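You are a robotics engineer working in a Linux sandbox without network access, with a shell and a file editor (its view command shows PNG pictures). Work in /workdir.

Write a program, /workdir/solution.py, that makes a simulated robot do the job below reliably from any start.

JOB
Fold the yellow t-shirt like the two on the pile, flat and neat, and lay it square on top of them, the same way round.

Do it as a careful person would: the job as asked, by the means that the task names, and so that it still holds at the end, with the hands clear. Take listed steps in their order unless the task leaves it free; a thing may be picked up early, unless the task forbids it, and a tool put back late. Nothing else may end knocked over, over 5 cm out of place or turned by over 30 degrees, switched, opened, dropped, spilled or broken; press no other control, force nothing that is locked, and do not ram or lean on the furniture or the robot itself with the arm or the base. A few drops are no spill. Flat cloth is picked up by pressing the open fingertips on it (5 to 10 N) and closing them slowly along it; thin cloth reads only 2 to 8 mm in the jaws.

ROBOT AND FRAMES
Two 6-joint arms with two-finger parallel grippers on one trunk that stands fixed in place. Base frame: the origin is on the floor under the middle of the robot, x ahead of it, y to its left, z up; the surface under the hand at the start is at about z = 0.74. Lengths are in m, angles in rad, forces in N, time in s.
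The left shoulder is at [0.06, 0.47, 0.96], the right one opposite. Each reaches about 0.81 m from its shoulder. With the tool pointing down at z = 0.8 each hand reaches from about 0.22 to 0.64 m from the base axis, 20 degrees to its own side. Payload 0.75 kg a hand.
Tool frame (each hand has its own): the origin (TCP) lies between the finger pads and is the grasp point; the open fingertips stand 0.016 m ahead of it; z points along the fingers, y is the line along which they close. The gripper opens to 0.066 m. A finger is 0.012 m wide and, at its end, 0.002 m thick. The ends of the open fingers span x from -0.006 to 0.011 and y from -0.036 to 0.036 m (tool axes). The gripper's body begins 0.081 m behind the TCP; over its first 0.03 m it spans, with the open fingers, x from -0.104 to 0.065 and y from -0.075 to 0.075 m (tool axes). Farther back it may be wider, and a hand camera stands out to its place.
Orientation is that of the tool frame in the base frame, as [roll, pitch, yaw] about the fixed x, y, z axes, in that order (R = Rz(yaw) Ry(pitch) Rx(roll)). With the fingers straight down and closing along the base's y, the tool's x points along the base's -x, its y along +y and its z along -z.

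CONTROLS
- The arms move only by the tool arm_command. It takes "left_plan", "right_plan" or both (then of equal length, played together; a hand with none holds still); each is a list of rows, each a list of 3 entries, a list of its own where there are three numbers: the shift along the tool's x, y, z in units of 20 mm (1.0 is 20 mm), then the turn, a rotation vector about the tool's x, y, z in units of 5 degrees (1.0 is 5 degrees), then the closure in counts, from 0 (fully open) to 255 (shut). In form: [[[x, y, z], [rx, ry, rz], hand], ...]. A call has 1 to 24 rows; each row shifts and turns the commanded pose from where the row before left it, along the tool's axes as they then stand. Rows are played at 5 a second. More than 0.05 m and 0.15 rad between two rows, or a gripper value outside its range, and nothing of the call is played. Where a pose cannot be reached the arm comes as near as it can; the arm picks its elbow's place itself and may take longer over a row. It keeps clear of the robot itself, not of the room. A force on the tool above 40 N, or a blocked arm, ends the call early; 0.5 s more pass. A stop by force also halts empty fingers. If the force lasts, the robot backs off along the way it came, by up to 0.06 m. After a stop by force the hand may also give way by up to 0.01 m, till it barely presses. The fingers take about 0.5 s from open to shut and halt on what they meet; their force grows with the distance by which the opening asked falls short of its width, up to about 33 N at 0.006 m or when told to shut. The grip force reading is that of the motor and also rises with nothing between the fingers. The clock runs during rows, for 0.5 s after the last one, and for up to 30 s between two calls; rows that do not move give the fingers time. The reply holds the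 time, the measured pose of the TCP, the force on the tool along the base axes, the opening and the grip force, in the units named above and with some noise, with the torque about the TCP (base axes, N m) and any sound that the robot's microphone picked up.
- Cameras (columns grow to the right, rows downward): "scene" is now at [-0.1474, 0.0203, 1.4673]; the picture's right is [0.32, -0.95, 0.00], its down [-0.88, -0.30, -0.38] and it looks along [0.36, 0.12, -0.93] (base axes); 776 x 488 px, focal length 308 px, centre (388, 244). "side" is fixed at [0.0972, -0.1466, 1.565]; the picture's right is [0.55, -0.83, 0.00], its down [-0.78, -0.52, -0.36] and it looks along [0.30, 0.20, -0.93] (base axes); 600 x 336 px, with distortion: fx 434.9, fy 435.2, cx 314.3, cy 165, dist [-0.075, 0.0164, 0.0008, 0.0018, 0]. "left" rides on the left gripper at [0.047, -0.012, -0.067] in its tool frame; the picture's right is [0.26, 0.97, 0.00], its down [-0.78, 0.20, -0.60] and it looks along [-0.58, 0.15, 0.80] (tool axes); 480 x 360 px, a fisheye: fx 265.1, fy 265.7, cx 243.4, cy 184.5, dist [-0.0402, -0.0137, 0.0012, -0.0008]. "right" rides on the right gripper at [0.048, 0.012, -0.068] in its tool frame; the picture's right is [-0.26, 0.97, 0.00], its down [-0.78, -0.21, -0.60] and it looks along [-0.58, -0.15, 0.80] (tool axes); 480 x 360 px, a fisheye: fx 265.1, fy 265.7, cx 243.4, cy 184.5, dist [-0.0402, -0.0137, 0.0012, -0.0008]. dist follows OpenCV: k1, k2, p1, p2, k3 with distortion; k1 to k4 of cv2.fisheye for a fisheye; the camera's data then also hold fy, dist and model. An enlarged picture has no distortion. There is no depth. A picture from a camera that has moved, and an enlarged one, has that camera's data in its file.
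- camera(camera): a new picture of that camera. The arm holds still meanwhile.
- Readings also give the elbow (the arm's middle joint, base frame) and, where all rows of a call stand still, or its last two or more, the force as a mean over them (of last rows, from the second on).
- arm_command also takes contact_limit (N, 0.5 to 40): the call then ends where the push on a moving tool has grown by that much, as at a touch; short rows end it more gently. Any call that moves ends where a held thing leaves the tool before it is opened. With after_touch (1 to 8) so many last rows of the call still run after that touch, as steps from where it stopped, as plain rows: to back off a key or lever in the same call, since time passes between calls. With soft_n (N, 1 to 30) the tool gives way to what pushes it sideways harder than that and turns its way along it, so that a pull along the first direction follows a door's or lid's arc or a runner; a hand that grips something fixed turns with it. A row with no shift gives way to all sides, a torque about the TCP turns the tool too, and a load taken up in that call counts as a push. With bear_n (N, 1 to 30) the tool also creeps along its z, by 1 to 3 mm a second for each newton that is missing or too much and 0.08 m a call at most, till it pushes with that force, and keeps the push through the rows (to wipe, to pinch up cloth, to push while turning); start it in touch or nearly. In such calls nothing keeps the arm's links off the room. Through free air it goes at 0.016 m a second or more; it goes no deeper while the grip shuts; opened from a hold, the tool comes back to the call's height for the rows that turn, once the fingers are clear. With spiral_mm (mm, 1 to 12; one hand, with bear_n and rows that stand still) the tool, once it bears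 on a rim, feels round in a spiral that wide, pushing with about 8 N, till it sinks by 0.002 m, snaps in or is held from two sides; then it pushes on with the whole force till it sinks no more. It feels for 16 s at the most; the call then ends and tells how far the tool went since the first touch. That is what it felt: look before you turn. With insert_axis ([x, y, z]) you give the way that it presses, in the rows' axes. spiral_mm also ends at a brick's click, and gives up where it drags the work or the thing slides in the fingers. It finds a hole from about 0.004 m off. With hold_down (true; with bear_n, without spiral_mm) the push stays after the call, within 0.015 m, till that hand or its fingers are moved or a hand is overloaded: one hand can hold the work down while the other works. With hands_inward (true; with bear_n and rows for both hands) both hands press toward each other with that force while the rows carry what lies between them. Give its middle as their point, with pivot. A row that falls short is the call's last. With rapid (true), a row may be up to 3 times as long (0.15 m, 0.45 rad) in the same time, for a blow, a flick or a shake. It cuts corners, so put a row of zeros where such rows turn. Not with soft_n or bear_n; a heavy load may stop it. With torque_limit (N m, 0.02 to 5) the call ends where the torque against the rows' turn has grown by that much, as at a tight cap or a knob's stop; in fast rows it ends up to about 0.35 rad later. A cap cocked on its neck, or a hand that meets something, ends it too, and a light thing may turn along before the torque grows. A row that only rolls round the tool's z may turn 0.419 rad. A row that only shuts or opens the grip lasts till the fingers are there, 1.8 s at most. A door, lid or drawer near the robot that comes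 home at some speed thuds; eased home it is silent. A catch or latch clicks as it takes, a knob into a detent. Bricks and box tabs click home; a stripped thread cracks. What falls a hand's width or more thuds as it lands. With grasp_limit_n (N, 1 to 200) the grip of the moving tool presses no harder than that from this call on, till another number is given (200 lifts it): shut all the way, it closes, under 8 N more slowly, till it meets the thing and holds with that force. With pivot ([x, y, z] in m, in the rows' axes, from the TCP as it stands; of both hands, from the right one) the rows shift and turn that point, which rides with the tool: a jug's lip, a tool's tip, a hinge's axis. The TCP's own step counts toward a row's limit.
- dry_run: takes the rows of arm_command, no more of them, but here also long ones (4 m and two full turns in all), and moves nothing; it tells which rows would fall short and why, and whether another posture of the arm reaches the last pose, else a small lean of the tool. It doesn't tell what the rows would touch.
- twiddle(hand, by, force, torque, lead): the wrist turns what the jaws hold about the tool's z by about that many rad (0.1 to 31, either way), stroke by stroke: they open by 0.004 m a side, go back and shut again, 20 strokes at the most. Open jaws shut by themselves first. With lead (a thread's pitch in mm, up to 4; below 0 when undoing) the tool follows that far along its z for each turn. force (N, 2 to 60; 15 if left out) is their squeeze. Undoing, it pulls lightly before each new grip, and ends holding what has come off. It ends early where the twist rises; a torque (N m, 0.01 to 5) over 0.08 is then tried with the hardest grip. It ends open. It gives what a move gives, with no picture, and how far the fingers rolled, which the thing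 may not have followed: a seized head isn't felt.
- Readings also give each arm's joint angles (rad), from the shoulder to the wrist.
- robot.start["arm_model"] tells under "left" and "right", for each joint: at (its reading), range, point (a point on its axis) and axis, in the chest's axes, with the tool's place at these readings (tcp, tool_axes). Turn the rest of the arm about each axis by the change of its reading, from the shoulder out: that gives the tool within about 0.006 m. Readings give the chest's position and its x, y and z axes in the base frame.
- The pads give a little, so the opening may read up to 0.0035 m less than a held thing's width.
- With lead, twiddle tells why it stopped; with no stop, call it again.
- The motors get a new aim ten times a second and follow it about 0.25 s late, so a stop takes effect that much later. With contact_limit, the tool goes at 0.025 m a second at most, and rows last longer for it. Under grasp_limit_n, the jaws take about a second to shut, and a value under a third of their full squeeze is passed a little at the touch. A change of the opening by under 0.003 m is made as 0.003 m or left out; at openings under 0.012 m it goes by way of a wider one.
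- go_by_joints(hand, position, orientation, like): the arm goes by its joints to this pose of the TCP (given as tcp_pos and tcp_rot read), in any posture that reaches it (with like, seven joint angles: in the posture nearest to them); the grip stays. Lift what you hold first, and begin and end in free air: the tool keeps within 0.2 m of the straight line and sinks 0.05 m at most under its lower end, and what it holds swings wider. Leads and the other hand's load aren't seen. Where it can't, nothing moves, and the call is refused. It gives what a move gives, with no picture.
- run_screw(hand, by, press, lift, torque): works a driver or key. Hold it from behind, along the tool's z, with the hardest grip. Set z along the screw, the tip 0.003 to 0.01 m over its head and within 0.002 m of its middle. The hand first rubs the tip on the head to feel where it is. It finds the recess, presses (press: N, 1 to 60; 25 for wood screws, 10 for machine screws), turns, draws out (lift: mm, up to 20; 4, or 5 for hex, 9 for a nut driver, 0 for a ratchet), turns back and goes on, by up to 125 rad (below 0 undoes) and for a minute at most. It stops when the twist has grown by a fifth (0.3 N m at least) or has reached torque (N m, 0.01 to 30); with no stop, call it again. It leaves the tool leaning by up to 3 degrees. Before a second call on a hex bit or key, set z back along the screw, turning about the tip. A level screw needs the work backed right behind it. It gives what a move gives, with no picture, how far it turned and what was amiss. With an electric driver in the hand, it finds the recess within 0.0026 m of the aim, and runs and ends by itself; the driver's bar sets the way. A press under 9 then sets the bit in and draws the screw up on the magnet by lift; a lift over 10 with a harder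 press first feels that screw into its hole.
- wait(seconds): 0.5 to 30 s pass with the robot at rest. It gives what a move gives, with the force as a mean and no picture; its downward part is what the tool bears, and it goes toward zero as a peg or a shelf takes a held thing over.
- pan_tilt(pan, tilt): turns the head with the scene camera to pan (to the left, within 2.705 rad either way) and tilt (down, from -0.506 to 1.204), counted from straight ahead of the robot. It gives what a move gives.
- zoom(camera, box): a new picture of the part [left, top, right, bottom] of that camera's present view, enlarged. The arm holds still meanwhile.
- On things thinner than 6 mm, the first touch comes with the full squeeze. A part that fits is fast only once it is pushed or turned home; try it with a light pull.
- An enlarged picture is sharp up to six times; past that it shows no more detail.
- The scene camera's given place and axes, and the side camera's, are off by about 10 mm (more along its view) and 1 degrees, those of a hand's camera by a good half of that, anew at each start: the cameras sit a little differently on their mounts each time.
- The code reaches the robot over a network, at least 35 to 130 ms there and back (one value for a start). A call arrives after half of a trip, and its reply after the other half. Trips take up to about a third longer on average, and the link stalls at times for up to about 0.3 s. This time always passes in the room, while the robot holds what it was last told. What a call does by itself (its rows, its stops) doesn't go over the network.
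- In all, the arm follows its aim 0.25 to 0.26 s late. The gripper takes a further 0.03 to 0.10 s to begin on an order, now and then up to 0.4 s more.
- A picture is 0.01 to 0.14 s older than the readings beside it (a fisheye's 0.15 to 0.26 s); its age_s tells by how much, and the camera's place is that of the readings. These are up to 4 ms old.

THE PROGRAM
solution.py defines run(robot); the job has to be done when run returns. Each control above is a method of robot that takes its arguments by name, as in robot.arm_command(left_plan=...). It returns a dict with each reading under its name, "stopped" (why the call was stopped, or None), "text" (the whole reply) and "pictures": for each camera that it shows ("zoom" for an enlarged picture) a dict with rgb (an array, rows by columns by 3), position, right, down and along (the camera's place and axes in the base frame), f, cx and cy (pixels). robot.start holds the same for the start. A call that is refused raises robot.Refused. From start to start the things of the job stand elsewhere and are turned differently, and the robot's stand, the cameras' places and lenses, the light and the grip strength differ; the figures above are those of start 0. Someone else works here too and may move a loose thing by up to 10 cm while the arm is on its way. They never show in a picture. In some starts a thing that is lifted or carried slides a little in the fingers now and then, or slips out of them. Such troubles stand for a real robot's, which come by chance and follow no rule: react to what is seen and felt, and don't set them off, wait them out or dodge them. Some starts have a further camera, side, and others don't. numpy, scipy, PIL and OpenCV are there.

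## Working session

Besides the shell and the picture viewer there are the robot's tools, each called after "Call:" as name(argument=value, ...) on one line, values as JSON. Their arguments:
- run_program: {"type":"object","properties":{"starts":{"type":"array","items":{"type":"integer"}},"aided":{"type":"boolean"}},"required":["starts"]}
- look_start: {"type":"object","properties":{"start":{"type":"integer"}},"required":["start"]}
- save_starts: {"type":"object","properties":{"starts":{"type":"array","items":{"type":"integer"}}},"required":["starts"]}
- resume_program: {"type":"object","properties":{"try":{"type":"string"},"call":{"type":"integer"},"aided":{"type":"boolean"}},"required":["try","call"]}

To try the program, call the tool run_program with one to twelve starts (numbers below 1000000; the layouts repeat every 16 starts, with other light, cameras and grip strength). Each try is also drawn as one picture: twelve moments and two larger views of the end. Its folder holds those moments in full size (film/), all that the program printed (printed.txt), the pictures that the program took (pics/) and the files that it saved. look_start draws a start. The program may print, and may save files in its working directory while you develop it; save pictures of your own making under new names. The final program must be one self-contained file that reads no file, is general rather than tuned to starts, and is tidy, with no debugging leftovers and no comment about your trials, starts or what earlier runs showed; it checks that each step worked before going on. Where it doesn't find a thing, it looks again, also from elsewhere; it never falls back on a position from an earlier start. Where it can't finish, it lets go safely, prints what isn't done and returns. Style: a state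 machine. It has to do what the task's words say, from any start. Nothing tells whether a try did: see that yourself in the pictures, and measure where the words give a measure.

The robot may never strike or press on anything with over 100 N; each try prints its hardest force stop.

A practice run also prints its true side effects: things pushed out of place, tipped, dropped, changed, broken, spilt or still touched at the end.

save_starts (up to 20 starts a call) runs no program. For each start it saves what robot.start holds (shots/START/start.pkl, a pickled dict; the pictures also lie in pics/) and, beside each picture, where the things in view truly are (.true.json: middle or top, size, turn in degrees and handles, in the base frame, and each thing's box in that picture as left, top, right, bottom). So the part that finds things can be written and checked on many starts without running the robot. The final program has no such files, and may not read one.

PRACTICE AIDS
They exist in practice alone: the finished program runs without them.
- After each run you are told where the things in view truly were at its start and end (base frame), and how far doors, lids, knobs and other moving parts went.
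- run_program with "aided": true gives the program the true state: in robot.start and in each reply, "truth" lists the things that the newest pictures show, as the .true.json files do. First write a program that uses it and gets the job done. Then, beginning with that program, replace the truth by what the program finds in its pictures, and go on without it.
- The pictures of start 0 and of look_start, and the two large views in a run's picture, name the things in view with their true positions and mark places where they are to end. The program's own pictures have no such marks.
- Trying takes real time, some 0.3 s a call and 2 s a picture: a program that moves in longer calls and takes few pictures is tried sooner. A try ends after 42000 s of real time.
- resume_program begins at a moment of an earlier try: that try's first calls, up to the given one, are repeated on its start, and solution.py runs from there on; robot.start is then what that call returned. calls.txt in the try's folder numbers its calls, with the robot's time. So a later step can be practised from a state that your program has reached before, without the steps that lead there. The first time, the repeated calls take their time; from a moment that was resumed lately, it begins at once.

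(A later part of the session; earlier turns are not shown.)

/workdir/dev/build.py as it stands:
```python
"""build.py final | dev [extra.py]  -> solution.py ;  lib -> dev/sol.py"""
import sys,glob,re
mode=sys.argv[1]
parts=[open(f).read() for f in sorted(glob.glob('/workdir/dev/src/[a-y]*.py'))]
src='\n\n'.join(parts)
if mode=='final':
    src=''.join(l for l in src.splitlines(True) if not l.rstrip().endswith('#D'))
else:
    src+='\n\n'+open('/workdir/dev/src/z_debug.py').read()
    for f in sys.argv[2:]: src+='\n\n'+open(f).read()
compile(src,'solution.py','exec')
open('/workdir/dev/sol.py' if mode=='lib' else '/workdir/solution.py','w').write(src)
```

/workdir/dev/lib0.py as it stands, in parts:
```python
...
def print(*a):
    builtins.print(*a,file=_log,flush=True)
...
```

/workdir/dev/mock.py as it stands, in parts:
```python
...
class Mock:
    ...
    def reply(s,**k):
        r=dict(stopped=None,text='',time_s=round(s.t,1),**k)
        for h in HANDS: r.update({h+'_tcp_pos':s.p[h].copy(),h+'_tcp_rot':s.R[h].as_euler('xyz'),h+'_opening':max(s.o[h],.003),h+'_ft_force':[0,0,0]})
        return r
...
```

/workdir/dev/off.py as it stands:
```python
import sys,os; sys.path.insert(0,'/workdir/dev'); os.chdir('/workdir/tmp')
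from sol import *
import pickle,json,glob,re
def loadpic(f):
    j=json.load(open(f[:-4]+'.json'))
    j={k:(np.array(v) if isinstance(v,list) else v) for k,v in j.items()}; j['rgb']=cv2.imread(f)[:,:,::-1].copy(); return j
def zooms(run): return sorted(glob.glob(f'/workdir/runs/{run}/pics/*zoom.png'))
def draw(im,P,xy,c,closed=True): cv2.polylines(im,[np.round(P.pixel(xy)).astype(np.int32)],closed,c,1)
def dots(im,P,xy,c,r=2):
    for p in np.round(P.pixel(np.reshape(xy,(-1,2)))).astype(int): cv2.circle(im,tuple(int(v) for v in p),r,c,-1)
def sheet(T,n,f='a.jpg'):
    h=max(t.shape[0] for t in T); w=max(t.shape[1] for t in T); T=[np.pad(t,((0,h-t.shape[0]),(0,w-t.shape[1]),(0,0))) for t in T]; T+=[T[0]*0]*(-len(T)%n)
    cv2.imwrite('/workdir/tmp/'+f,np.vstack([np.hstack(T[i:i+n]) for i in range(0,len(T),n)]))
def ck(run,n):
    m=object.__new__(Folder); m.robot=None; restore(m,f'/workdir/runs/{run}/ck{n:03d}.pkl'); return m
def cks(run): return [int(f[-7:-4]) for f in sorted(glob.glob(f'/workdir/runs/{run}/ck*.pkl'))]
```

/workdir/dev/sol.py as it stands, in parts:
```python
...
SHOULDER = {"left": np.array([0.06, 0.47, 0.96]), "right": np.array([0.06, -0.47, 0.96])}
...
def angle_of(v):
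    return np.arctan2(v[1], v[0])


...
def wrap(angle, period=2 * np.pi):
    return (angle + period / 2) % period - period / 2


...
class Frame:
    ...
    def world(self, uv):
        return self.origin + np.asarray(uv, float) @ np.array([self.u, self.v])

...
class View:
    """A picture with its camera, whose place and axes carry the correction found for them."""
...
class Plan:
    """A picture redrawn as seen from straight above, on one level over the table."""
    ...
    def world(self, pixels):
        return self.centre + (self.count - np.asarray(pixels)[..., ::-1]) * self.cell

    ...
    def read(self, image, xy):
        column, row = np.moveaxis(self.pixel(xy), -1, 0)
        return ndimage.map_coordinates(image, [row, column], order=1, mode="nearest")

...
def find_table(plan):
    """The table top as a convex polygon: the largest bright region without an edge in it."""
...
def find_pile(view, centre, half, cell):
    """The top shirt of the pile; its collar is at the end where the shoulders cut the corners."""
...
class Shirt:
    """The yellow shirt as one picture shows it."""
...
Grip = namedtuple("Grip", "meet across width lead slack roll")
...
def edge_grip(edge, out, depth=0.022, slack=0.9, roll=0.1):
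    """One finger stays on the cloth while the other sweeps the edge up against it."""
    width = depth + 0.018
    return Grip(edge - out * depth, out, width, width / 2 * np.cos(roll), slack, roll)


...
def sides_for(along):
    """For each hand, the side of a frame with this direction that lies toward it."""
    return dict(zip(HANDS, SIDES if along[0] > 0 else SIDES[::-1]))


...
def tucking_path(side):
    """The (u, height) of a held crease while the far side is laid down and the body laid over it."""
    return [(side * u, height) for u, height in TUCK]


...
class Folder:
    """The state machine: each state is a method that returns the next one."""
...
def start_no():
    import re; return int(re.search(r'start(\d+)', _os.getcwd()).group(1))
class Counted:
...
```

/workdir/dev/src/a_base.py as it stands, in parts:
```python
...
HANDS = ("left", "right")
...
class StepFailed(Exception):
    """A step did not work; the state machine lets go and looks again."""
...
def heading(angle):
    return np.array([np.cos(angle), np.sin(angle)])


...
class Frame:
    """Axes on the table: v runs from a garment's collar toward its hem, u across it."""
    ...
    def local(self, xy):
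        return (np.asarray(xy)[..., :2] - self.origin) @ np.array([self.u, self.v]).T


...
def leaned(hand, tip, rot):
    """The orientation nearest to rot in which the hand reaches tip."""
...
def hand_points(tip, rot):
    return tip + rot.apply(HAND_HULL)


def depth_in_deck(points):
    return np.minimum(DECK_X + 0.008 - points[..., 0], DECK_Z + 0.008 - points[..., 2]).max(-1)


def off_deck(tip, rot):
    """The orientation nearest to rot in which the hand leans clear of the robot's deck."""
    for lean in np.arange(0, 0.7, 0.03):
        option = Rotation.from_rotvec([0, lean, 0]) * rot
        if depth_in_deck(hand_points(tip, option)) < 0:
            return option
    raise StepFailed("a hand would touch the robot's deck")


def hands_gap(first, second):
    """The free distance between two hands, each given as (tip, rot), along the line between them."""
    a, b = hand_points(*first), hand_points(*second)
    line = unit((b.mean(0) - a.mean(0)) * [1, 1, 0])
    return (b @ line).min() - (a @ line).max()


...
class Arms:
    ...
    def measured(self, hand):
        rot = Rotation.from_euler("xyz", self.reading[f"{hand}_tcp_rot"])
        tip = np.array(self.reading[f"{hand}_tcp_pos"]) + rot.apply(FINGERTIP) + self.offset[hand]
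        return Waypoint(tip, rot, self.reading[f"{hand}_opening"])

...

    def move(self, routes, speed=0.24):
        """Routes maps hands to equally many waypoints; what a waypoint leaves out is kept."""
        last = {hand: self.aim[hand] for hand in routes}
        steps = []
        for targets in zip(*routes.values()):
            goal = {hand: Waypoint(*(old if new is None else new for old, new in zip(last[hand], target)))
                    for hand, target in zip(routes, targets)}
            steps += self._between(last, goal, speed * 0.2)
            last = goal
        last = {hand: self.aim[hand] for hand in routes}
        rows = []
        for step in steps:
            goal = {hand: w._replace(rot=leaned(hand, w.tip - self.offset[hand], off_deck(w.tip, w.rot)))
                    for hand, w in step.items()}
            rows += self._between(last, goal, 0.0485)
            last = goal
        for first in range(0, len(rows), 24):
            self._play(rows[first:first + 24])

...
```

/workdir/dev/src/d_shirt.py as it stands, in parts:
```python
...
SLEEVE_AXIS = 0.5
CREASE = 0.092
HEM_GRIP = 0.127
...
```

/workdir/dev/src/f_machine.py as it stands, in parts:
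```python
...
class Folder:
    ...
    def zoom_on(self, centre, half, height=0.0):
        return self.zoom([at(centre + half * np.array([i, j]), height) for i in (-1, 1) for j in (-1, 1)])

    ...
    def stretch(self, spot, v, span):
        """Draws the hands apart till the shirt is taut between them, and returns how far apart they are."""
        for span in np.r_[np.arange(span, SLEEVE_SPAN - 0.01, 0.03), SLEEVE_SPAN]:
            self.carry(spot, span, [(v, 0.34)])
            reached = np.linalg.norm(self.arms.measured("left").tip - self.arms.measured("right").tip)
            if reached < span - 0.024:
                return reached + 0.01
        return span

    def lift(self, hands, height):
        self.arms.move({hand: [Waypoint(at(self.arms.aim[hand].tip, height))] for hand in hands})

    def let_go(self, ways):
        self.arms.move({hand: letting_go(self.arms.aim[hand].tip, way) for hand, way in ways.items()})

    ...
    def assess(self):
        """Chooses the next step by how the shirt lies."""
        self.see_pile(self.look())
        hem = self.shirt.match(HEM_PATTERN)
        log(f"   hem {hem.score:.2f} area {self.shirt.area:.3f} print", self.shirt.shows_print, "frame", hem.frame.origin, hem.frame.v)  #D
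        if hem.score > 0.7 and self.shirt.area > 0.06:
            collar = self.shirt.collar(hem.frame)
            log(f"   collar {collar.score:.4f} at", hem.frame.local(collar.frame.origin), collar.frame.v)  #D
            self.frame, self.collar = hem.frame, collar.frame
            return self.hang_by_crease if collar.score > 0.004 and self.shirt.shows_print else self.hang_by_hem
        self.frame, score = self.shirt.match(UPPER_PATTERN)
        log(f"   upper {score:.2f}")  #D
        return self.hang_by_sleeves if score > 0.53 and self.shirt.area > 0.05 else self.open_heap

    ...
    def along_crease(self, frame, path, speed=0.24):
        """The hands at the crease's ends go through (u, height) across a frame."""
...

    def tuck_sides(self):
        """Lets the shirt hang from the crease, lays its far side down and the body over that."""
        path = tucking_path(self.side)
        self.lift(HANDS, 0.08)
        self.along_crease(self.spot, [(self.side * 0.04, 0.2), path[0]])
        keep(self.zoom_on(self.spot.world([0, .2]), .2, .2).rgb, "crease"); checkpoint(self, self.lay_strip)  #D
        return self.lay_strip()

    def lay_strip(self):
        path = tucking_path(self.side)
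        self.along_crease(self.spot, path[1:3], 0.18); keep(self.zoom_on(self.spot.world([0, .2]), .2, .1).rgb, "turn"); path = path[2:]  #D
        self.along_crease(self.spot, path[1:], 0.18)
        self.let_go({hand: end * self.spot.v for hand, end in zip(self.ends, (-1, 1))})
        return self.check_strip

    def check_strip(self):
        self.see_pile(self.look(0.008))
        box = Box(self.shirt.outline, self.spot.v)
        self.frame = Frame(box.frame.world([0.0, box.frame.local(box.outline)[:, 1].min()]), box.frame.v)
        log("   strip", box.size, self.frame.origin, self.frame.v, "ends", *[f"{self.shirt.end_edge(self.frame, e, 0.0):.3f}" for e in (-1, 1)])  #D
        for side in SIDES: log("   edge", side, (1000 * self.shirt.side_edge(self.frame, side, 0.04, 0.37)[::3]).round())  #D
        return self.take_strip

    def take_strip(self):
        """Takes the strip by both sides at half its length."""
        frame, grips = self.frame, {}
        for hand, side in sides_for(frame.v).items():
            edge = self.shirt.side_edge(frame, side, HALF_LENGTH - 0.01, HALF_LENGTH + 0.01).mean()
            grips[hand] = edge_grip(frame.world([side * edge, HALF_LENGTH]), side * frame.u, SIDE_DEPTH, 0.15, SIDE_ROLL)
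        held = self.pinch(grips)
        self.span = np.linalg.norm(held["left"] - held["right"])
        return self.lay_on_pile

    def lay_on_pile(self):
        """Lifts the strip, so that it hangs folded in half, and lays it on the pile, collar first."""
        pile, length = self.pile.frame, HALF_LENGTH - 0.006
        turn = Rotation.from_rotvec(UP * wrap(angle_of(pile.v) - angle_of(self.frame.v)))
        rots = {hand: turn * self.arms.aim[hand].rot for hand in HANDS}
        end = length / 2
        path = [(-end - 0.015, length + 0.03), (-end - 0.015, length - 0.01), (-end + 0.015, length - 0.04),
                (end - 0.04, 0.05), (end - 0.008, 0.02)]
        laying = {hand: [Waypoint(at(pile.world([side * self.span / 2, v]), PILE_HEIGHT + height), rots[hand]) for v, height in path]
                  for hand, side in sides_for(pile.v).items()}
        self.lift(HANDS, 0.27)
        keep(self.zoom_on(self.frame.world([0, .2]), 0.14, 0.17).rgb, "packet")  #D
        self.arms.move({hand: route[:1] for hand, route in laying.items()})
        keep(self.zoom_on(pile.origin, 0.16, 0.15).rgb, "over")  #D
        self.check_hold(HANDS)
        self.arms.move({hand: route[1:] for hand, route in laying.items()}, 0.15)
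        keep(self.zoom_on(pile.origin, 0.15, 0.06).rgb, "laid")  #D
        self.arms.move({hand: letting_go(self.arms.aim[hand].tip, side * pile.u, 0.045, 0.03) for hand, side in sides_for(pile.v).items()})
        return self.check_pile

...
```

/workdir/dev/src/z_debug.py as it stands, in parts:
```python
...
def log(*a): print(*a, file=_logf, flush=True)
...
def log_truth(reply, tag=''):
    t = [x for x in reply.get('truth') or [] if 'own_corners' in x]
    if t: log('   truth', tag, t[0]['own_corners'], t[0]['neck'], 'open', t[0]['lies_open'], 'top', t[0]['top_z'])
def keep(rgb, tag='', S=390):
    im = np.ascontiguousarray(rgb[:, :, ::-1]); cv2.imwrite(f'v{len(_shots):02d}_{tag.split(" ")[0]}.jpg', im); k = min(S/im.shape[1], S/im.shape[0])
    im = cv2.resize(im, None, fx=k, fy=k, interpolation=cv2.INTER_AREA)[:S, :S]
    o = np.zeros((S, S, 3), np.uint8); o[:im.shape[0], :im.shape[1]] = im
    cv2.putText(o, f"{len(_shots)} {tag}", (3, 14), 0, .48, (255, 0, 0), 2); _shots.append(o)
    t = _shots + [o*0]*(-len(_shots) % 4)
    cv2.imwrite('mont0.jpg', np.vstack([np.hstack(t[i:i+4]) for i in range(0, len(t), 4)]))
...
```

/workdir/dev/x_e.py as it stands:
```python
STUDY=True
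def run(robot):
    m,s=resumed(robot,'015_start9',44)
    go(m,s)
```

View /workdir/runs/015_start9/mont0.jpg

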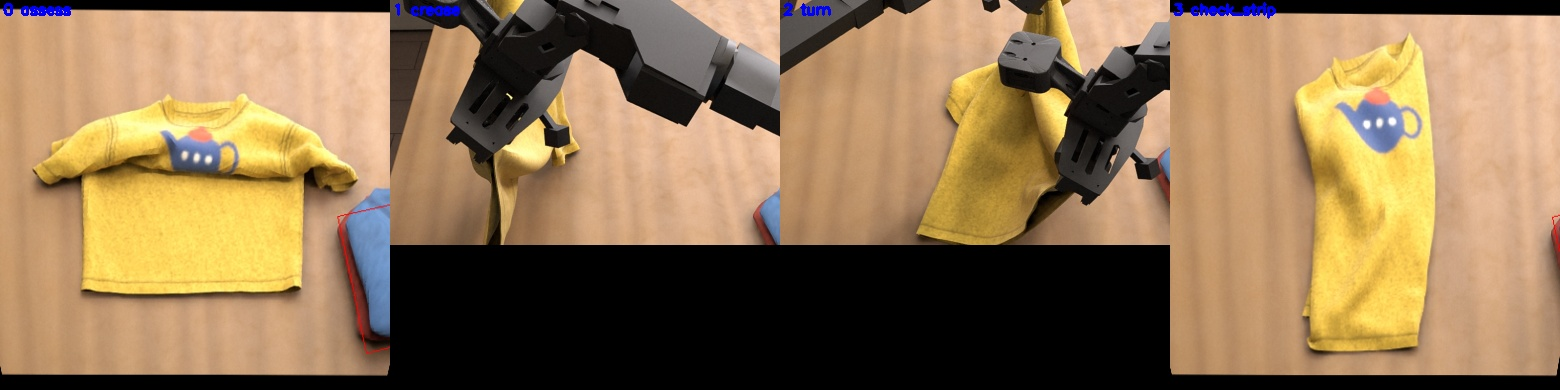

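View /workdir/runs/016_start9/mont0.jpg

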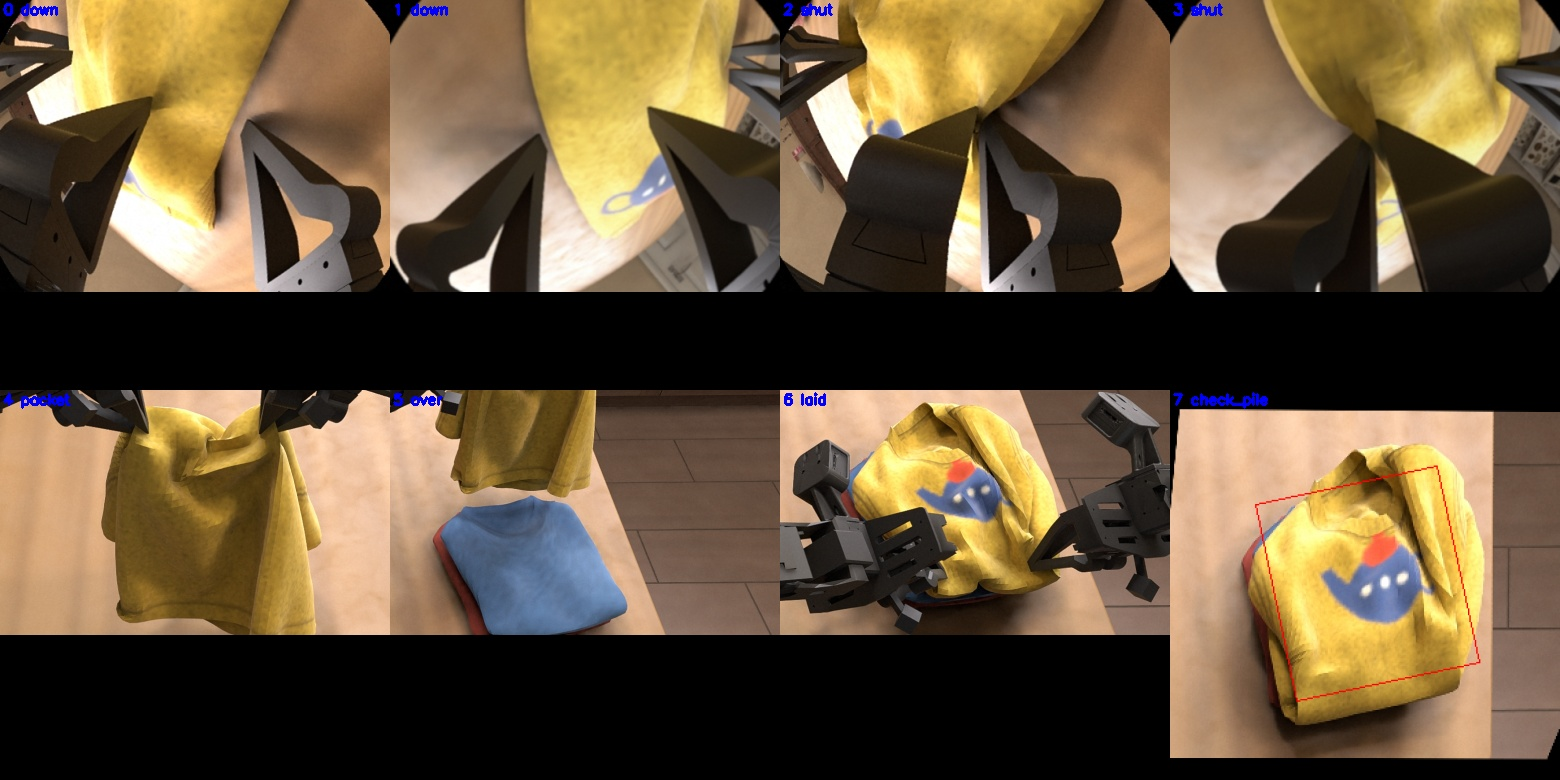

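View /workdir/start0/pics/000_scene.png

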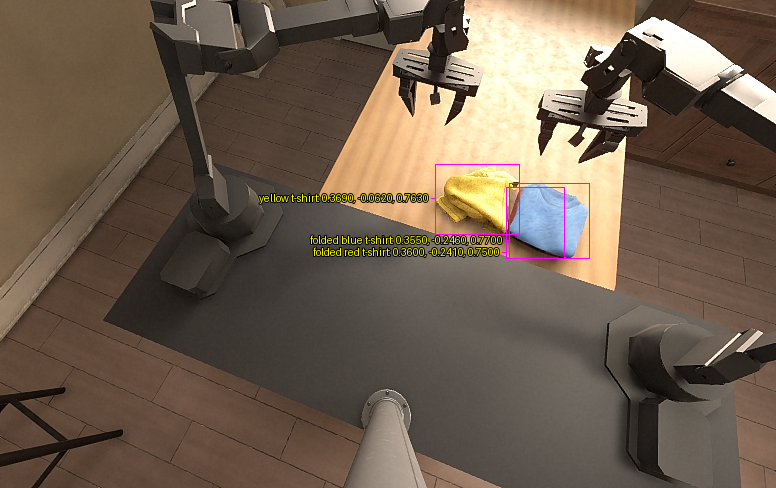

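```bash
cd /workdir; python3 - <<'E'
import re
f='dev/src/f_machine.py'; s=open(f).read()
s=s.replace("""            grips[hand] = edge_grip(frame.world([side * edge, HALF_LENGTH]), side * frame.u, SIDE_DEPTH, 0.15, SIDE_ROLL)
""","""            grips[hand] = Grip(frame.world([side * (edge - SIDE_DEPTH), HALF_LENGTH]), frame.v, FOLD_WIDTH, 0.0, 0.05, 0.0)
""")
s=s.replace("""self.span = np.linalg.norm(held["left"] - held["right"])
""","""self.span = np.linalg.norm(held["left"] - held["right"]) + 0.012
""")
open(f,'w').write(s)
E
cat > dev/x_par.py <<'E'
STUDY=False; HALF_LENGTH=.2; SHOULDER_DEPTH=.018; HEM_DEPTH=.026; TAUT=.004; SIDE_DEPTH=.02; FOLD_WIDTH=.05
LAY_OPEN=[(-0.3,0.31),(-0.23,0.25),(0.05,0.125),(0.03,0.085),(-0.035,0.02)]
TUCK=[(0.09,0.34),(0.06,0.28),(-0.1,0.181),(-0.06,0.145),(0.05,0.04),(0.085,0.015)]
E
python3 dev/build.py dev dev/x_par.py dev/x_e.py; python3 dev/build.py lib dev/x_par.py; python3 dev/mock.py 9; grep pinch tmp/log.txt | tail -1
python3 - <<'E'
import sys; sys.path.insert(0,'/workdir/dev')
from off import *
for n in range(16):
    D=pickle.load(open(f'../runs/005_start{n}/data.pkl','rb')); v=View(D['wide']); t=find_table(Plan(v,[.5,0],.65,.004,0)); p=find_pile(v,[.5,0],.65,.003)
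    f=p.frame
    d=lambda u,v:np.linalg.norm(f.world([u,v])-SHOULDER['left'][:2])
    s=sides_for(f.v)['left']
    sh=Shirt(Plan(v,[.45,0],.5,.002))
    print(n,f.origin,f'{np.degrees(wrap(angle_of(-f.v))):.0f}',f'nearL {d(s*.07,.09):.2f} farL {d(s*.07,-.1):.2f}','heap',sh.centre,np.round(t,2).tolist())
E
```

```text
   pinch left meet [0.534 0.01 ] place [0.529 0.007] cost 0.22 fingers [ 0.252 -0.408 -0.878] y [ 0.85   0.526 -0.   ] right meet [ 0.526 -0.176] place [ 0.532 -0.177] cost 0.31 fingers [ 0.055  0.29  -0.955] y [-0.983  0.185  0.   ]
0 [ 0.322 -0.241] -7 nearL 0.66 farL 0.75 heap [ 0.346 -0.065] [[1.14, -0.43], [0.81, -0.43], [0.21, -0.42], [0.2, -0.4], [0.19, -0.33], [0.2, 0.33], [0.22, 0.35], [1.14, 0.33], [1.15, -0.41]]
1 [ 0.523 -0.33 ] 15 nearL 0.84 farL 0.89 heap [ 0.453 -0.037] [[1.14, -0.51], [1.03, -0.52], [0.29, -0.49], [0.27, -0.48], [0.25, -0.45], [0.26, 0.2], [0.26, 0.27], [0.28, 0.3], [0.3, 0.31], [1.13, 0.3], [1.14, 0.28], [1.14, -0.5]]
2 [ 0.572 -0.192] 17 nearL 0.74 farL 0.82 heap [0.508 0.124] [[1.14, -0.35], [1.12, -0.36], [0.36, -0.36], [0.34, -0.35], [0.32, -0.33], [0.31, -0.3], [0.3, 0.42], [0.32, 0.46], [0.34, 0.47], [1.14, 0.49], [1.15, 0.47], [1.15, -0.24], [1.14, -0.33]]
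3 [ 0.343 -0.312] 11 nearL 0.75 farL 0.79 heap [ 0.338 -0.003] [[1.14, -0.45], [0.34, -0.55], [0.24, -0.51], [0.22, -0.47], [0.22, 0.32], [0.22, 0.34], [0.36, 0.35], [1.13, 0.34], [1.15, 0.3], [1.15, -0.44]]Traceback (most recent call last):
  File "/workdir/dev/mock.py", line 63, in <module>
    else: open('log.txt','a').write(f'=== {a}\n'); play(int(a))
                                                   ~~~~^^^^^^^^
  File "/workdir/dev/mock.py", line 47, in play
    r=Mock(n); r.state=None; seq=[]
  File "/workdir/dev/mock.py", line 13, in __init__
    D=pickle.load(open(f'../runs/005_start{n}/data.pkl','rb')); v=View(D['wide']); s.table=find_table(Plan(v,[.5,0],.65,.004,0)); s.pile=find_pile(v,[.5,0],.65,.003).outline
                  ~~~~^^^^^^^^^^^^^^^^^^^^^^^^^^^^^^^^^^^^^^^
FileNotFoundError: [Errno 2] No such file or directory: '../runs/005_start9/data.pkl'
Traceback (most recent call last):
  File "<stdin>", line 4, in <module>
FileNotFoundError: [Errno 2] No such file or directory: '../runs/005_start4/data.pkl'
```

Call:
resume_program(try="015_start9", call=44, aided=true)

```text
start 9: the program ran to its end; ended at 82 s after 19 calls; force stops 0; side effects: none; picture: runs/017_start9/film.png
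truly, at the start (base frame, m): yellow t-shirt middle [0.379, -0.071, 0.763], its own corners (two of the hem, then the upper outer ends) [[0.293, -0.102, 0.742], [0.37, -0.151, 0.755], [0.445, -0.151, 0.752], [0.331, 0.025, 0.741]], the middle of its top edge [0.489, -0.091, 0.755], 24% lying open; folded blue t-shirt middle [0.375, -0.293, 0.77], turned -79.0 degrees; folded red t-shirt middle [0.379, -0.283, 0.75], turned -81.0 degrees
truly, at the end (base frame, m): yellow t-shirt middle [0.348, -0.286, 0.797], its own corners (two of the hem, then the upper outer ends) [[0.416, -0.228, 0.782], [0.42, -0.257, 0.789], [0.4, -0.28, 0.796], [0.387, -0.283, 0.817]], the middle of its top edge [0.463, -0.29, 0.783], 26% lying open; folded blue t-shirt middle [0.375, -0.293, 0.77], turned -79.0 degrees; folded red t-shirt middle [0.379, -0.283, 0.75], turned -81.0 degrees
```

```bash
cd /workdir; cat runs/017_start9/log.txt; ls runs/005*/data.pkl; ls shots | head -50
```

```text
STATE take_strip call=44 t=55.1 real=1
   pinch left meet [0.469 0.09 ] place [0.469 0.09 ] cost 0.42 fingers [ 0.015 -0.564 -0.825] y [1.    0.026 0.   ] right meet [ 0.472 -0.02 ] place [ 0.472 -0.02 ] cost 0.41 fingers [-0.015  0.564 -0.825] y [-1.    -0.026  0.   ]
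  . t=58.3 real=9 n=13 l:[0.467 0.09  0.788] lag[-2  0  3] F[-8  6  3] o=49.8 r:[ 0.471 -0.022  0.783] lag[-1 -2 -2] F[-9 -7  2] o=49.6
  . t=59.5 real=29 n=3 l:[0.469 0.088 0.744] lag[-2 -3  6] F[-7  5  6] o=49.8 r:[ 0.475 -0.017  0.748] lag[ 3  2 10] F[-9 -8 12] o=49.8
  . t=60.3 real=53 n=1 l:[0.47  0.086 0.743] lag[ 0 -4 11] F[-8  6 11] o=49.8 r:[ 0.475 -0.016  0.748] lag[ 3  2 11] F[-9 -8 12] o=49.8
  . t=67.6 real=218 n=6 l:[0.467 0.089 0.758] lag[ -3  -2 -12] F[ 9 -6 -7] o=3.4 r:[ 0.469 -0.02   0.756] lag[ -3  -1 -14] F[12 11 -7] o=3.6
STATE lay_on_pile call=53 t=67.6 real=225
  . t=69.3 real=262 n=5 l:[0.467 0.089 0.995] lag[ -3  -1 -15] F[ 2 -2 -5] o=3.4 r:[ 0.469 -0.02   0.991] lag[ -3  -1 -19] F[ 2  2 -4] o=3.6
  . t=72.0 real=317 n=10 l:[ 0.461 -0.21   1.   ] lag[-6 -3 -4] F[-10  15  -2] o=3.2 r:[ 0.49  -0.319  0.998] lag[-2  7 -6] F[ 2  2 -3] o=3.6
  . t=75.7 real=423 n=15 l:[ 0.273 -0.25   0.804] lag[ 3 -1  4] F[ 1 -6  3] o=3.2 r:[ 0.296 -0.363  0.805] lag[0 4 5] F[2 2 4] o=3.6
  . t=77.6 real=494 n=6 l:[ 0.262 -0.201  0.857] lag[  1   4 -23] F[ 1 -3 -6] o=30.4 r:[ 0.299 -0.41   0.875] lag[-6  2 -5] F[-1  1 -6] o=30.4
STATE check_pile call=60 t=77.6 real=494
  . t=81.5 real=507 n=16 l:[0.239 0.497 1.006] lag[-1 -3 -4] F[-2 -3 -5] o=30.4 r:[ 0.238 -0.498  1.004] lag[-2  2 -6] F[ 2  1 -4] o=30.4
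   truth look [[0.416, -0.228, 0.782], [0.42, -0.257, 0.789], [0.4, -0.28, 0.796], [0.387, -0.283, 0.817]] [0.463, -0.29, 0.783] open 0.26 top 0.826
   result size [0.169 0.204] off [-0.011  0.009] turn -3.500000000000011 [-0.103 -0.096] [0.082 0.111] pile [0.169 0.183]
runs/005_start0/data.pkl
runs/005_start1/data.pkl
runs/005_start10/data.pkl
runs/005_start11/data.pkl
runs/005_start13/data.pkl
runs/005_start14/data.pkl
runs/005_start15/data.pkl
runs/005_start2/data.pkl
runs/005_start3/data.pkl
runs/005_start5/data.pkl
runs/005_start7/data.pkl
runs/005_start8/data.pkl
0
1
10
100
101
102
103
104
105
106
107
108
109
11
110
111
112
113
114
115
116
117
118
119
12
120
121
122
123
124
125
126
127
128
129
13
130
131
132
133
134
135
136
137
138
139
14
15
2
3
```

View /workdir/runs/017_start9/mont0.jpg

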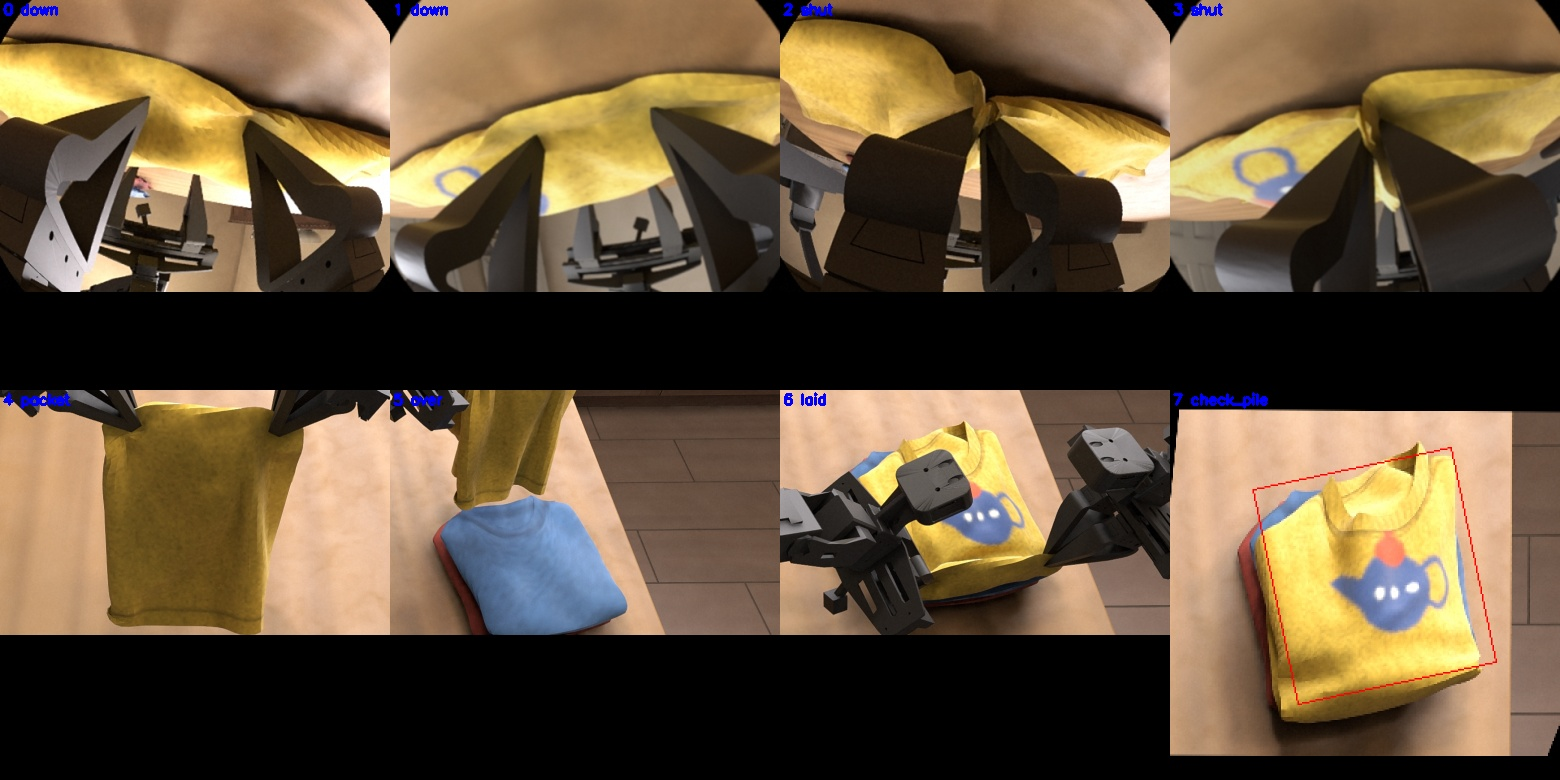

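View /workdir/runs/017_start9/film.png

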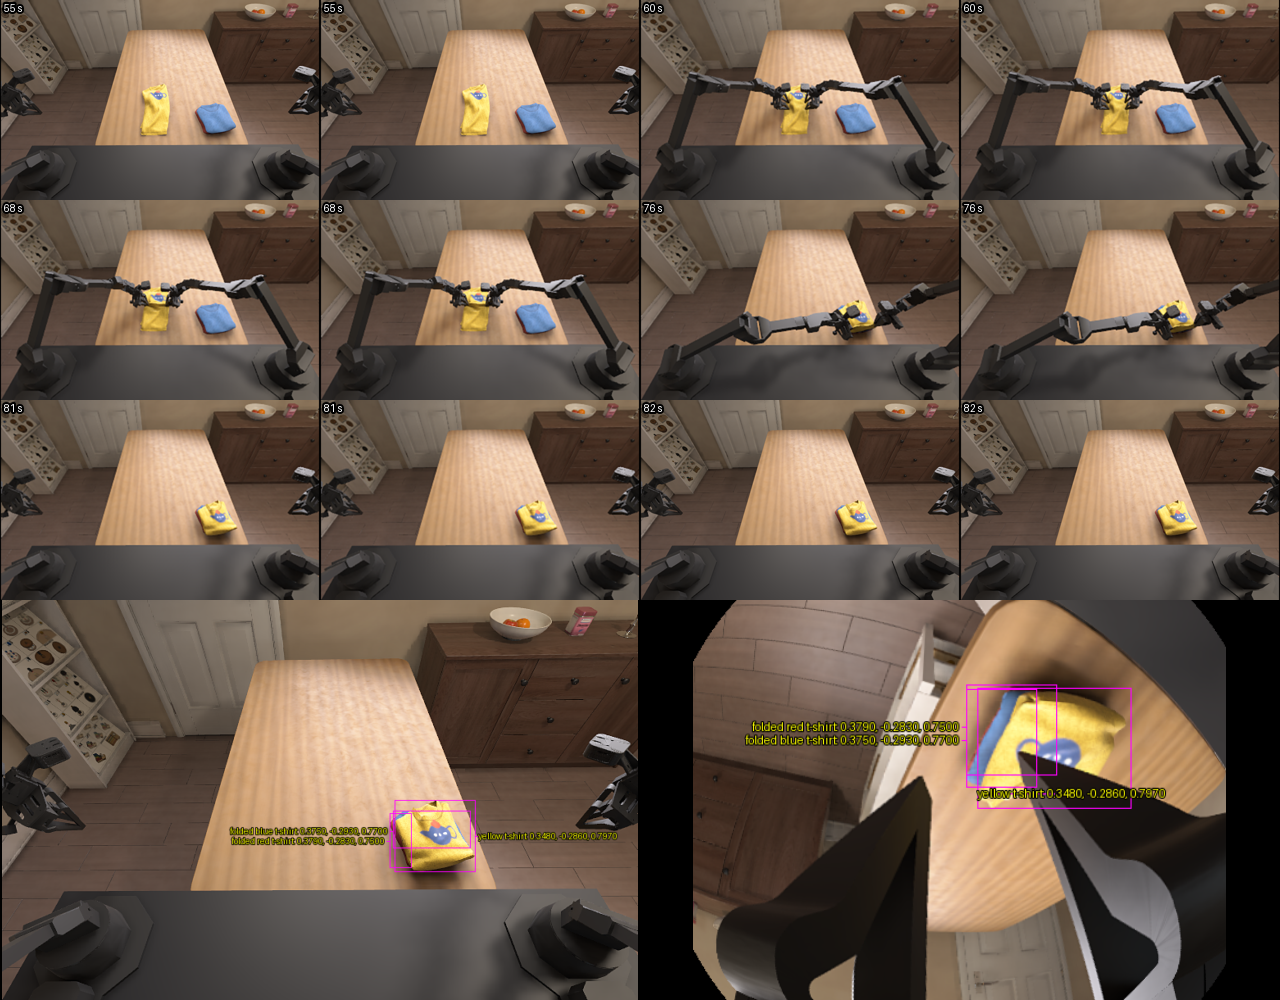

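```bash
cd /workdir
python3 - <<'E'
import json,glob,numpy as np
for n in range(16):
    t=json.load(open(glob.glob(f'/workdir/shots/{n}/pics/*scene*.true.json')[0]))
    t=t if isinstance(t,list) else t.get('things',t)
    if n==9: print(t)
    b=[x for x in t if 'blue' in x['name']][0]; y=[x for x in t if 'yellow' in x['name']][0]
    c=np.array(b['middle'][:2]); a=np.radians(b['turn']+90) if 'turn' in b else np.radians(b['turn_deg']+90)
    f=np.array([np.cos(a),np.sin(a)]); l=np.array([-f[1],f[0]]); S=np.array([.06,.47])
    print(n,c,round(np.degrees(a)),f"nearL {np.linalg.norm(c-.09*f+.07*l-S):.2f} farL {np.linalg.norm(c+.11*f+.07*l-S):.2f}",y['middle'])
E
```

```text
Traceback (most recent call last):
  File "<stdin>", line 7, in <module>
KeyError: 'middle'
```

```bash
cd /workdir; cat shots/9/pics/*scene*.true.json; ls runs/017_start9/pics; python3 - <<'E'
import json,glob,numpy as np
for n in range(16):
    t=json.load(open(glob.glob(f'/workdir/shots/{n}/pics/*scene*.true.json')[0]))
    t=t if isinstance(t,list) else t.get('things',t)
    b=[x for x in t if 'blue' in x['name']]; y=[x for x in t if 'yellow' in x['name']]
    print(n,[{k:v for k,v in x.items() if k not in('name','box')} for x in b])
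E
```

```text
{"time_s": 0.0, "things": [{"name": "yellow t-shirt", "centre": [0.379, -0.071, 0.763], "corners": [[0.324, 0.037, 0.745], [0.291, -0.159, 0.754], [0.447, -0.163, 0.764], [0.485, -0.066, 0.743]], "top_z": 0.8, "own_corners": [[0.293, -0.102, 0.742], [0.37, -0.151, 0.755], [0.445, -0.151, 0.752], [0.331, 0.025, 0.741]], "lies_open": 0.24, "neck": [0.489, -0.091, 0.755], "box": [369, 217, 458, 295]}, {"name": "folded blue t-shirt", "centre": [0.375, -0.293, 0.77], "size": [0.18, 0.199, 0.02], "yaw": -79.0, "tilt": 0, "foot_top_z": [0.76, 0.781], "box": [464, 214, 558, 288]}, {"name": "folded red t-shirt", "centre": [0.379, -0.283, 0.75], "size": [0.18, 0.199, 0.02], "yaw": -81.0, "tilt": 0, "foot_top_z": [0.737, 0.762], "box": [460, 224, 550, 290]}]}056_zoom.json
056_zoom.png
058_zoom.json
058_zoom.png
062_left.json
062_left.png
063_right.json
063_right.png
066_left.json
066_left.png
067_right.json
067_right.png
069_zoom.json
069_zoom.png
071_zoom.json
071_zoom.png
074_zoom.json
074_zoom.png
078_zoom.json
078_zoom.png
079_zoom.json
079_zoom.png
0 [{'centre': [0.355, -0.246, 0.77], 'size': [0.18, 0.199, 0.02], 'yaw': -97.0, 'tilt': 0, 'foot_top_z': [0.76, 0.781]}]
1 [{'centre': [0.505, -0.319, 0.77], 'size': [0.18, 0.199, 0.02], 'yaw': -74.0, 'tilt': 0, 'foot_top_z': [0.76, 0.781]}]
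2 [{'centre': [0.538, -0.18, 0.77], 'size': [0.18, 0.199, 0.02], 'yaw': -74.0, 'tilt': 0, 'foot_top_z': [0.76, 0.781]}]
3 [{'centre': [0.345, -0.295, 0.77], 'size': [0.18, 0.199, 0.02], 'yaw': -80.0, 'tilt': 0, 'foot_top_z': [0.76, 0.781]}]
4 [{'centre': [0.399, -0.245, 0.77], 'size': [0.18, 0.199, 0.02], 'yaw': -92.0, 'tilt': 0, 'foot_top_z': [0.76, 0.781]}]
5 [{'centre': [0.397, -0.277, 0.77], 'size': [0.18, 0.199, 0.02], 'yaw': -92.0, 'tilt': 0, 'foot_top_z': [0.76, 0.781]}]
6 [{'centre': [0.403, -0.187, 0.77], 'size': [0.18, 0.199, 0.02], 'yaw': -103.0, 'tilt': 0, 'foot_top_z': [0.76, 0.781]}]
7 [{'centre': [0.415, -0.45, 0.77], 'size': [0.18, 0.199, 0.02], 'yaw': -96.0, 'tilt': 0, 'foot_top_z': [0.76, 0.781]}]
8 [{'centre': [0.418, -0.145, 0.77], 'size': [0.18, 0.199, 0.02], 'yaw': -108.0, 'tilt': 0, 'foot_top_z': [0.76, 0.781]}]
9 [{'centre': [0.375, -0.293, 0.77], 'size': [0.18, 0.199, 0.02], 'yaw': -79.0, 'tilt': 0, 'foot_top_z': [0.76, 0.781]}]
10 [{'centre': [0.356, -0.332, 0.77], 'size': [0.18, 0.199, 0.02], 'yaw': -130.0, 'tilt': 0, 'foot_top_z': [0.76, 0.781]}]
11 [{'centre': [0.34, -0.284, 0.77], 'size': [0.18, 0.199, 0.02], 'yaw': -104.0, 'tilt': 0, 'foot_top_z': [0.76, 0.781]}]
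12 [{'centre': [0.447, -0.284, 0.77], 'size': [0.18, 0.199, 0.02], 'yaw': -83.0, 'tilt': 0, 'foot_top_z': [0.76, 0.781]}]
13 [{'centre': [0.348, -0.272, 0.77], 'size': [0.18, 0.199, 0.02], 'yaw': -72.0, 'tilt': 0, 'foot_top_z': [0.76, 0.781]}]
14 [{'centre': [0.449, -0.237, 0.77], 'size': [0.18, 0.199, 0.02], 'yaw': -83.0, 'tilt': 0, 'foot_top_z': [0.76, 0.781]}]
15 [{'centre': [0.439, -0.136, 0.77], 'size': [0.18, 0.199, 0.02], 'yaw': -84.0, 'tilt': 0, 'foot_top_z': [0.76, 0.781]}]
```

```bash
cd /workdir; python3 - <<'E'
f='dev/src/a_base.py'; s=open(f).read()
a=s.index('def off_deck'); b=s.index('def hands_gap')
s=s[:a]+'''def feasible(hand, tip, rot):
    """The orientation nearest to rot in which the hand reaches tip and leans clear of the robot's deck."""
    for lean in np.arange(0, 0.7, 0.03):
        option = leaned(hand, tip, Rotation.from_rotvec([0, lean, 0]) * rot)
        if depth_in_deck(hand_points(tip, option)) < 0:
            return option
    raise StepFailed(f"the {hand} hand would touch the robot's deck")


'''+s[b:]
s=s.replace("""            goal = {hand: w._replace(rot=leaned(hand, w.tip - self.offset[hand], off_deck(w.tip, w.rot)))
                    for hand, w in step.items()}
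""","""            goal = {hand: w._replace(rot=feasible(hand, w.tip - self.offset[hand], w.rot)) for hand, w in step.items()}
""")
s=s.replace("""    def move(self, routes, speed=0.24):""","""    def span(self):
        return np.linalg.norm(self.measured("left").tip - self.measured("right").tip)

    def move(self, routes, speed=0.24):""")
open(f,'w').write(s)

f='dev/src/z_debug.py'; s=open(f).read()
s=s.replace("""    if t: log('   truth', tag, t[0]['own_corners'], t[0]['neck'], 'open', t[0]['lies_open'], 'top', t[0]['top_z'])
""","""    if t: log('   truth', tag, t[0]['own_corners'], t[0]['neck'], 'open', t[0]['lies_open'], 'top', t[0]['top_z'], 'corners', [c[:2] for c in t[0]['corners']])
    b = [x for x in reply.get('truth') or [] if 'blue' in x['name']]
    if t and b and np.linalg.norm(np.subtract(t[0]['centre'], b[0]['centre'])) < 0.09:
        f = Frame(b[0]['centre'][:2], -heading(np.radians(b[0]['yaw'] + 90)))
        log('   TRUE on pile: corners', (1000 * f.local(t[0]['corners'])).round().tolist(), 'centre', (1000 * f.local(t[0]['centre'])).round(), 'neck', (1000 * f.local(t[0]['neck'])).round(), 'own', (1000 * f.local(t[0]['own_corners'])).round().tolist(), 'top', t[0]['top_z'], 'pile', b[0]['centre'], b[0]['yaw'])
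""")
open(f,'w').write(s)

f='dev/src/f_machine.py'; s=open(f).read()
s=s.replace("""            reached = np.linalg.norm(self.arms.measured("left").tip - self.arms.measured("right").tip)
            if reached < span - 0.024:
                return reached + 0.01
""","""            if self.arms.span() < span - 0.024:
                return self.arms.span() + 0.01
""")
a=s.index('    def tuck_sides'); b=s.index('    def check_strip')
s=s[:a]+'''    def tuck_sides(self):
        """Lets the shirt hang from the crease, lays its far side down and the body over that."""
        path = tucking_path(self.side)
        self.lift(HANDS, 0.08)
        self.along_crease(self.spot, [(self.side * 0.04, 0.2), path[0]])
        log("   span", self.arms.span(), "asked", np.ptp(list(self.ends.values())) + 2 * TAUT)  #D
        keep(self.zoom_on(self.spot.world([0, .2]), .2, .2).rgb, "crease")  #D
        return self.lay_strip

    def lay_strip(self):
        self.along_crease(self.spot, tucking_path(self.side)[1:], 0.18)
        keep(self.zoom_on(self.spot.world([0, .2]), .2, .02).rgb, "held")  #D
        self.let_go({hand: end * self.spot.v for hand, end in zip(self.ends, (-1, 1))})
        return self.check_strip

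'''+s[b:]
s=s.replace("FOLD_WIDTH, 0.0, 0.05, 0.0)","FOLD_WIDTH, FOLD_LEAD, 0.05, 0.0)")
s=s.replace("""        pile, length = self.pile.frame, HALF_LENGTH - 0.006
""","""        pile = self.pile.frame
""")
a=s.index("        end = length / 2\n"); b=s.index("        laying = {")
s=s[:a]+s[b:]
s=s.replace("rots[hand]) for v, height in path]\n                  for hand, side in sides_for(pile.v)","rots[hand]) for v, height in STACK]\n                  for hand, side in sides_for(pile.v)")
s=s.replace("collar.score > 0.004","collar.score > 0.005")
open(f,'w').write(s)
f='dev/src/d_shirt.py'; s=open(f).read()
s=s.replace("CREASE = 0.092","CREASE = 0.089")
open(f,'w').write(s)
E
cat > dev/x_par.py <<'E'
STUDY=False; HALF_LENGTH=.193; SHOULDER_DEPTH=.018; HEM_DEPTH=.026; TAUT=.012; SIDE_DEPTH=.022; FOLD_WIDTH=.05; FOLD_LEAD=.006
LAY_OPEN=[(-0.3,0.31),(-0.23,0.25),(0.05,0.125),(0.03,0.085),(-0.035,0.02)]
TUCK=[(0.028,0.34),(0.023,0.30),(-0.12,0.18),(-0.07,0.135),(0.025,0.045),(0.06,0.025),(0.087,0.015)]
STACK=[(-0.112,0.225),(-0.112,0.175),(-0.085,0.148),(0.045,0.05),(0.075,0.028)]
E
python3 dev/build.py lib dev/x_par.py; : > tmp/log.txt; python3 dev/mock.py 0 5 11 3 13 1 2 7 8 14 15 10; grep -E "===|FAILED" tmp/log.txt | uniq
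```

```text
0 t=71 reach 0.0001 gap 0.009 survey assess open_h spread lay_op assess hang_b tuck_s lay_st check_ take_s lay_on check_ {} [0.65 0.06] [-1.  0.]
5 t=243 reach 0.0001 gap 0.001 survey assess open_h spread lay_op assess hang_b tuck_s lay_st check_ take_s lay_on recove assess hang_b assess hang_b assess hang_b assess hang_b assess hang_b assess hang_b assess hang_b assess hang_b assess {} [0.65 0.06] [-1.  0.]
11 t=72 reach 0.0001 gap 0.015 survey assess open_h spread lay_op assess hang_b tuck_s lay_st check_ take_s lay_on check_ {} [0.65 0.06] [-1.  0.]
3 t=72 reach 0.0001 gap 0.021 survey assess open_h spread lay_op assess hang_b tuck_s lay_st check_ take_s lay_on check_ {} [ 0.65 -0.05] [-1.  0.]
13 t=71 reach 0.0001 gap 0.016 survey assess open_h spread lay_op assess hang_b tuck_s lay_st check_ take_s lay_on check_ {} [0.65 0.06] [-1.  0.]
1 t=247 reach 0.0000 gap 0.003 survey assess open_h spread lay_op assess hang_b tuck_s lay_st check_ take_s lay_on recove assess hang_b assess hang_b assess hang_b assess hang_b assess hang_b assess hang_b assess hang_b assess hang_b assess {} [0.67 0.08] [-1.  0.]
2 t=93 reach 0.0004 gap 0.067 survey assess open_h spread lay_op assess hang_b tuck_s lay_st recove assess hang_b tuck_s lay_st recove assess hang_b tuck_s lay_st recove assess hang_b tuck_s lay_st {} [0. 0.] [1. 0.]
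7 t=76 reach 0.0000 gap 0.020 survey assess open_h spread lay_op assess hang_b tuck_s lay_st check_ take_s lay_on recove assess hang_b recove assess hang_b recove assess hang_b {('table', 'hang_by_crease', 'left'): np.float64(0.005)} [ 0.66 -0.09] [-1.  0.]
8 t=72 reach 0.0000 gap 0.020 survey assess open_h spread lay_op assess hang_b tuck_s lay_st check_ take_s lay_on check_ {} [0.65 0.12] [-1.  0.]
14 t=73 reach 0.0000 gap 0.008 survey assess open_h spread lay_op assess hang_b tuck_s lay_st check_ take_s lay_on check_ {('pile', 'open_heap', 'right'): np.float64(0.012)} [0.65 0.12] [-1.  0.]
15 t=71 reach 0.0001 gap 0.014 survey assess open_h spread lay_op assess hang_b tuck_s lay_st check_ take_s lay_on check_ {('pile', 'open_heap', 'right'): np.float64(0.004)} [0.65 0.12] [-1.  0.]
10 t=48 reach 0.0003 gap 0.025 survey assess open_h spread lay_op assess hang_b recove assess hang_b recove assess hang_b recove assess hang_b {} [0. 0.] [1. 0.]
=== 0
=== 5
   FAILED the left hand cannot reach [ 0.502 -0.22   1.005]
=== 11
=== 3
=== 13
=== 1
   FAILED the left hand cannot reach [ 0.595 -0.191  1.006]
=== 2
   FAILED the left hand cannot reach [0.668 0.032 0.755]
=== 7
   FAILED the left hand cannot reach [ 0.511 -0.246  1.007]
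   FAILED the shirt lies out of reach
=== 8
=== 14
=== 15
=== 10
   FAILED the shirt lies out of reach
```

```bash
cd /workdir; cat > dev/x_run.py <<'E'
_checkpoint=checkpoint
def checkpoint(m,state):
    _checkpoint(m,state)
    if m.arms.reading['time_s']>LIMIT and state.__name__ in ('open_heap','hang_by_sleeves','hang_by_hem','hang_by_crease'): raise KeyboardInterrupt
def run(robot):
    globals().update(VARIANTS.get(start_no(),{}))
    try: Folder(Counted(robot)).run()
    except BaseException:
        import traceback; log(traceback.format_exc()[-900:])
E
cat > dev/x_var.py <<'E'
LIMIT=85
VARIANTS={16:dict(TAUT=.008),19:dict(TAUT=.016),22:dict(TAUT=.008),30:dict(TAUT=.016)}
E
python3 dev/build.py dev dev/x_par.py dev/x_var.py dev/x_run.py
```

```text
(no output)
```

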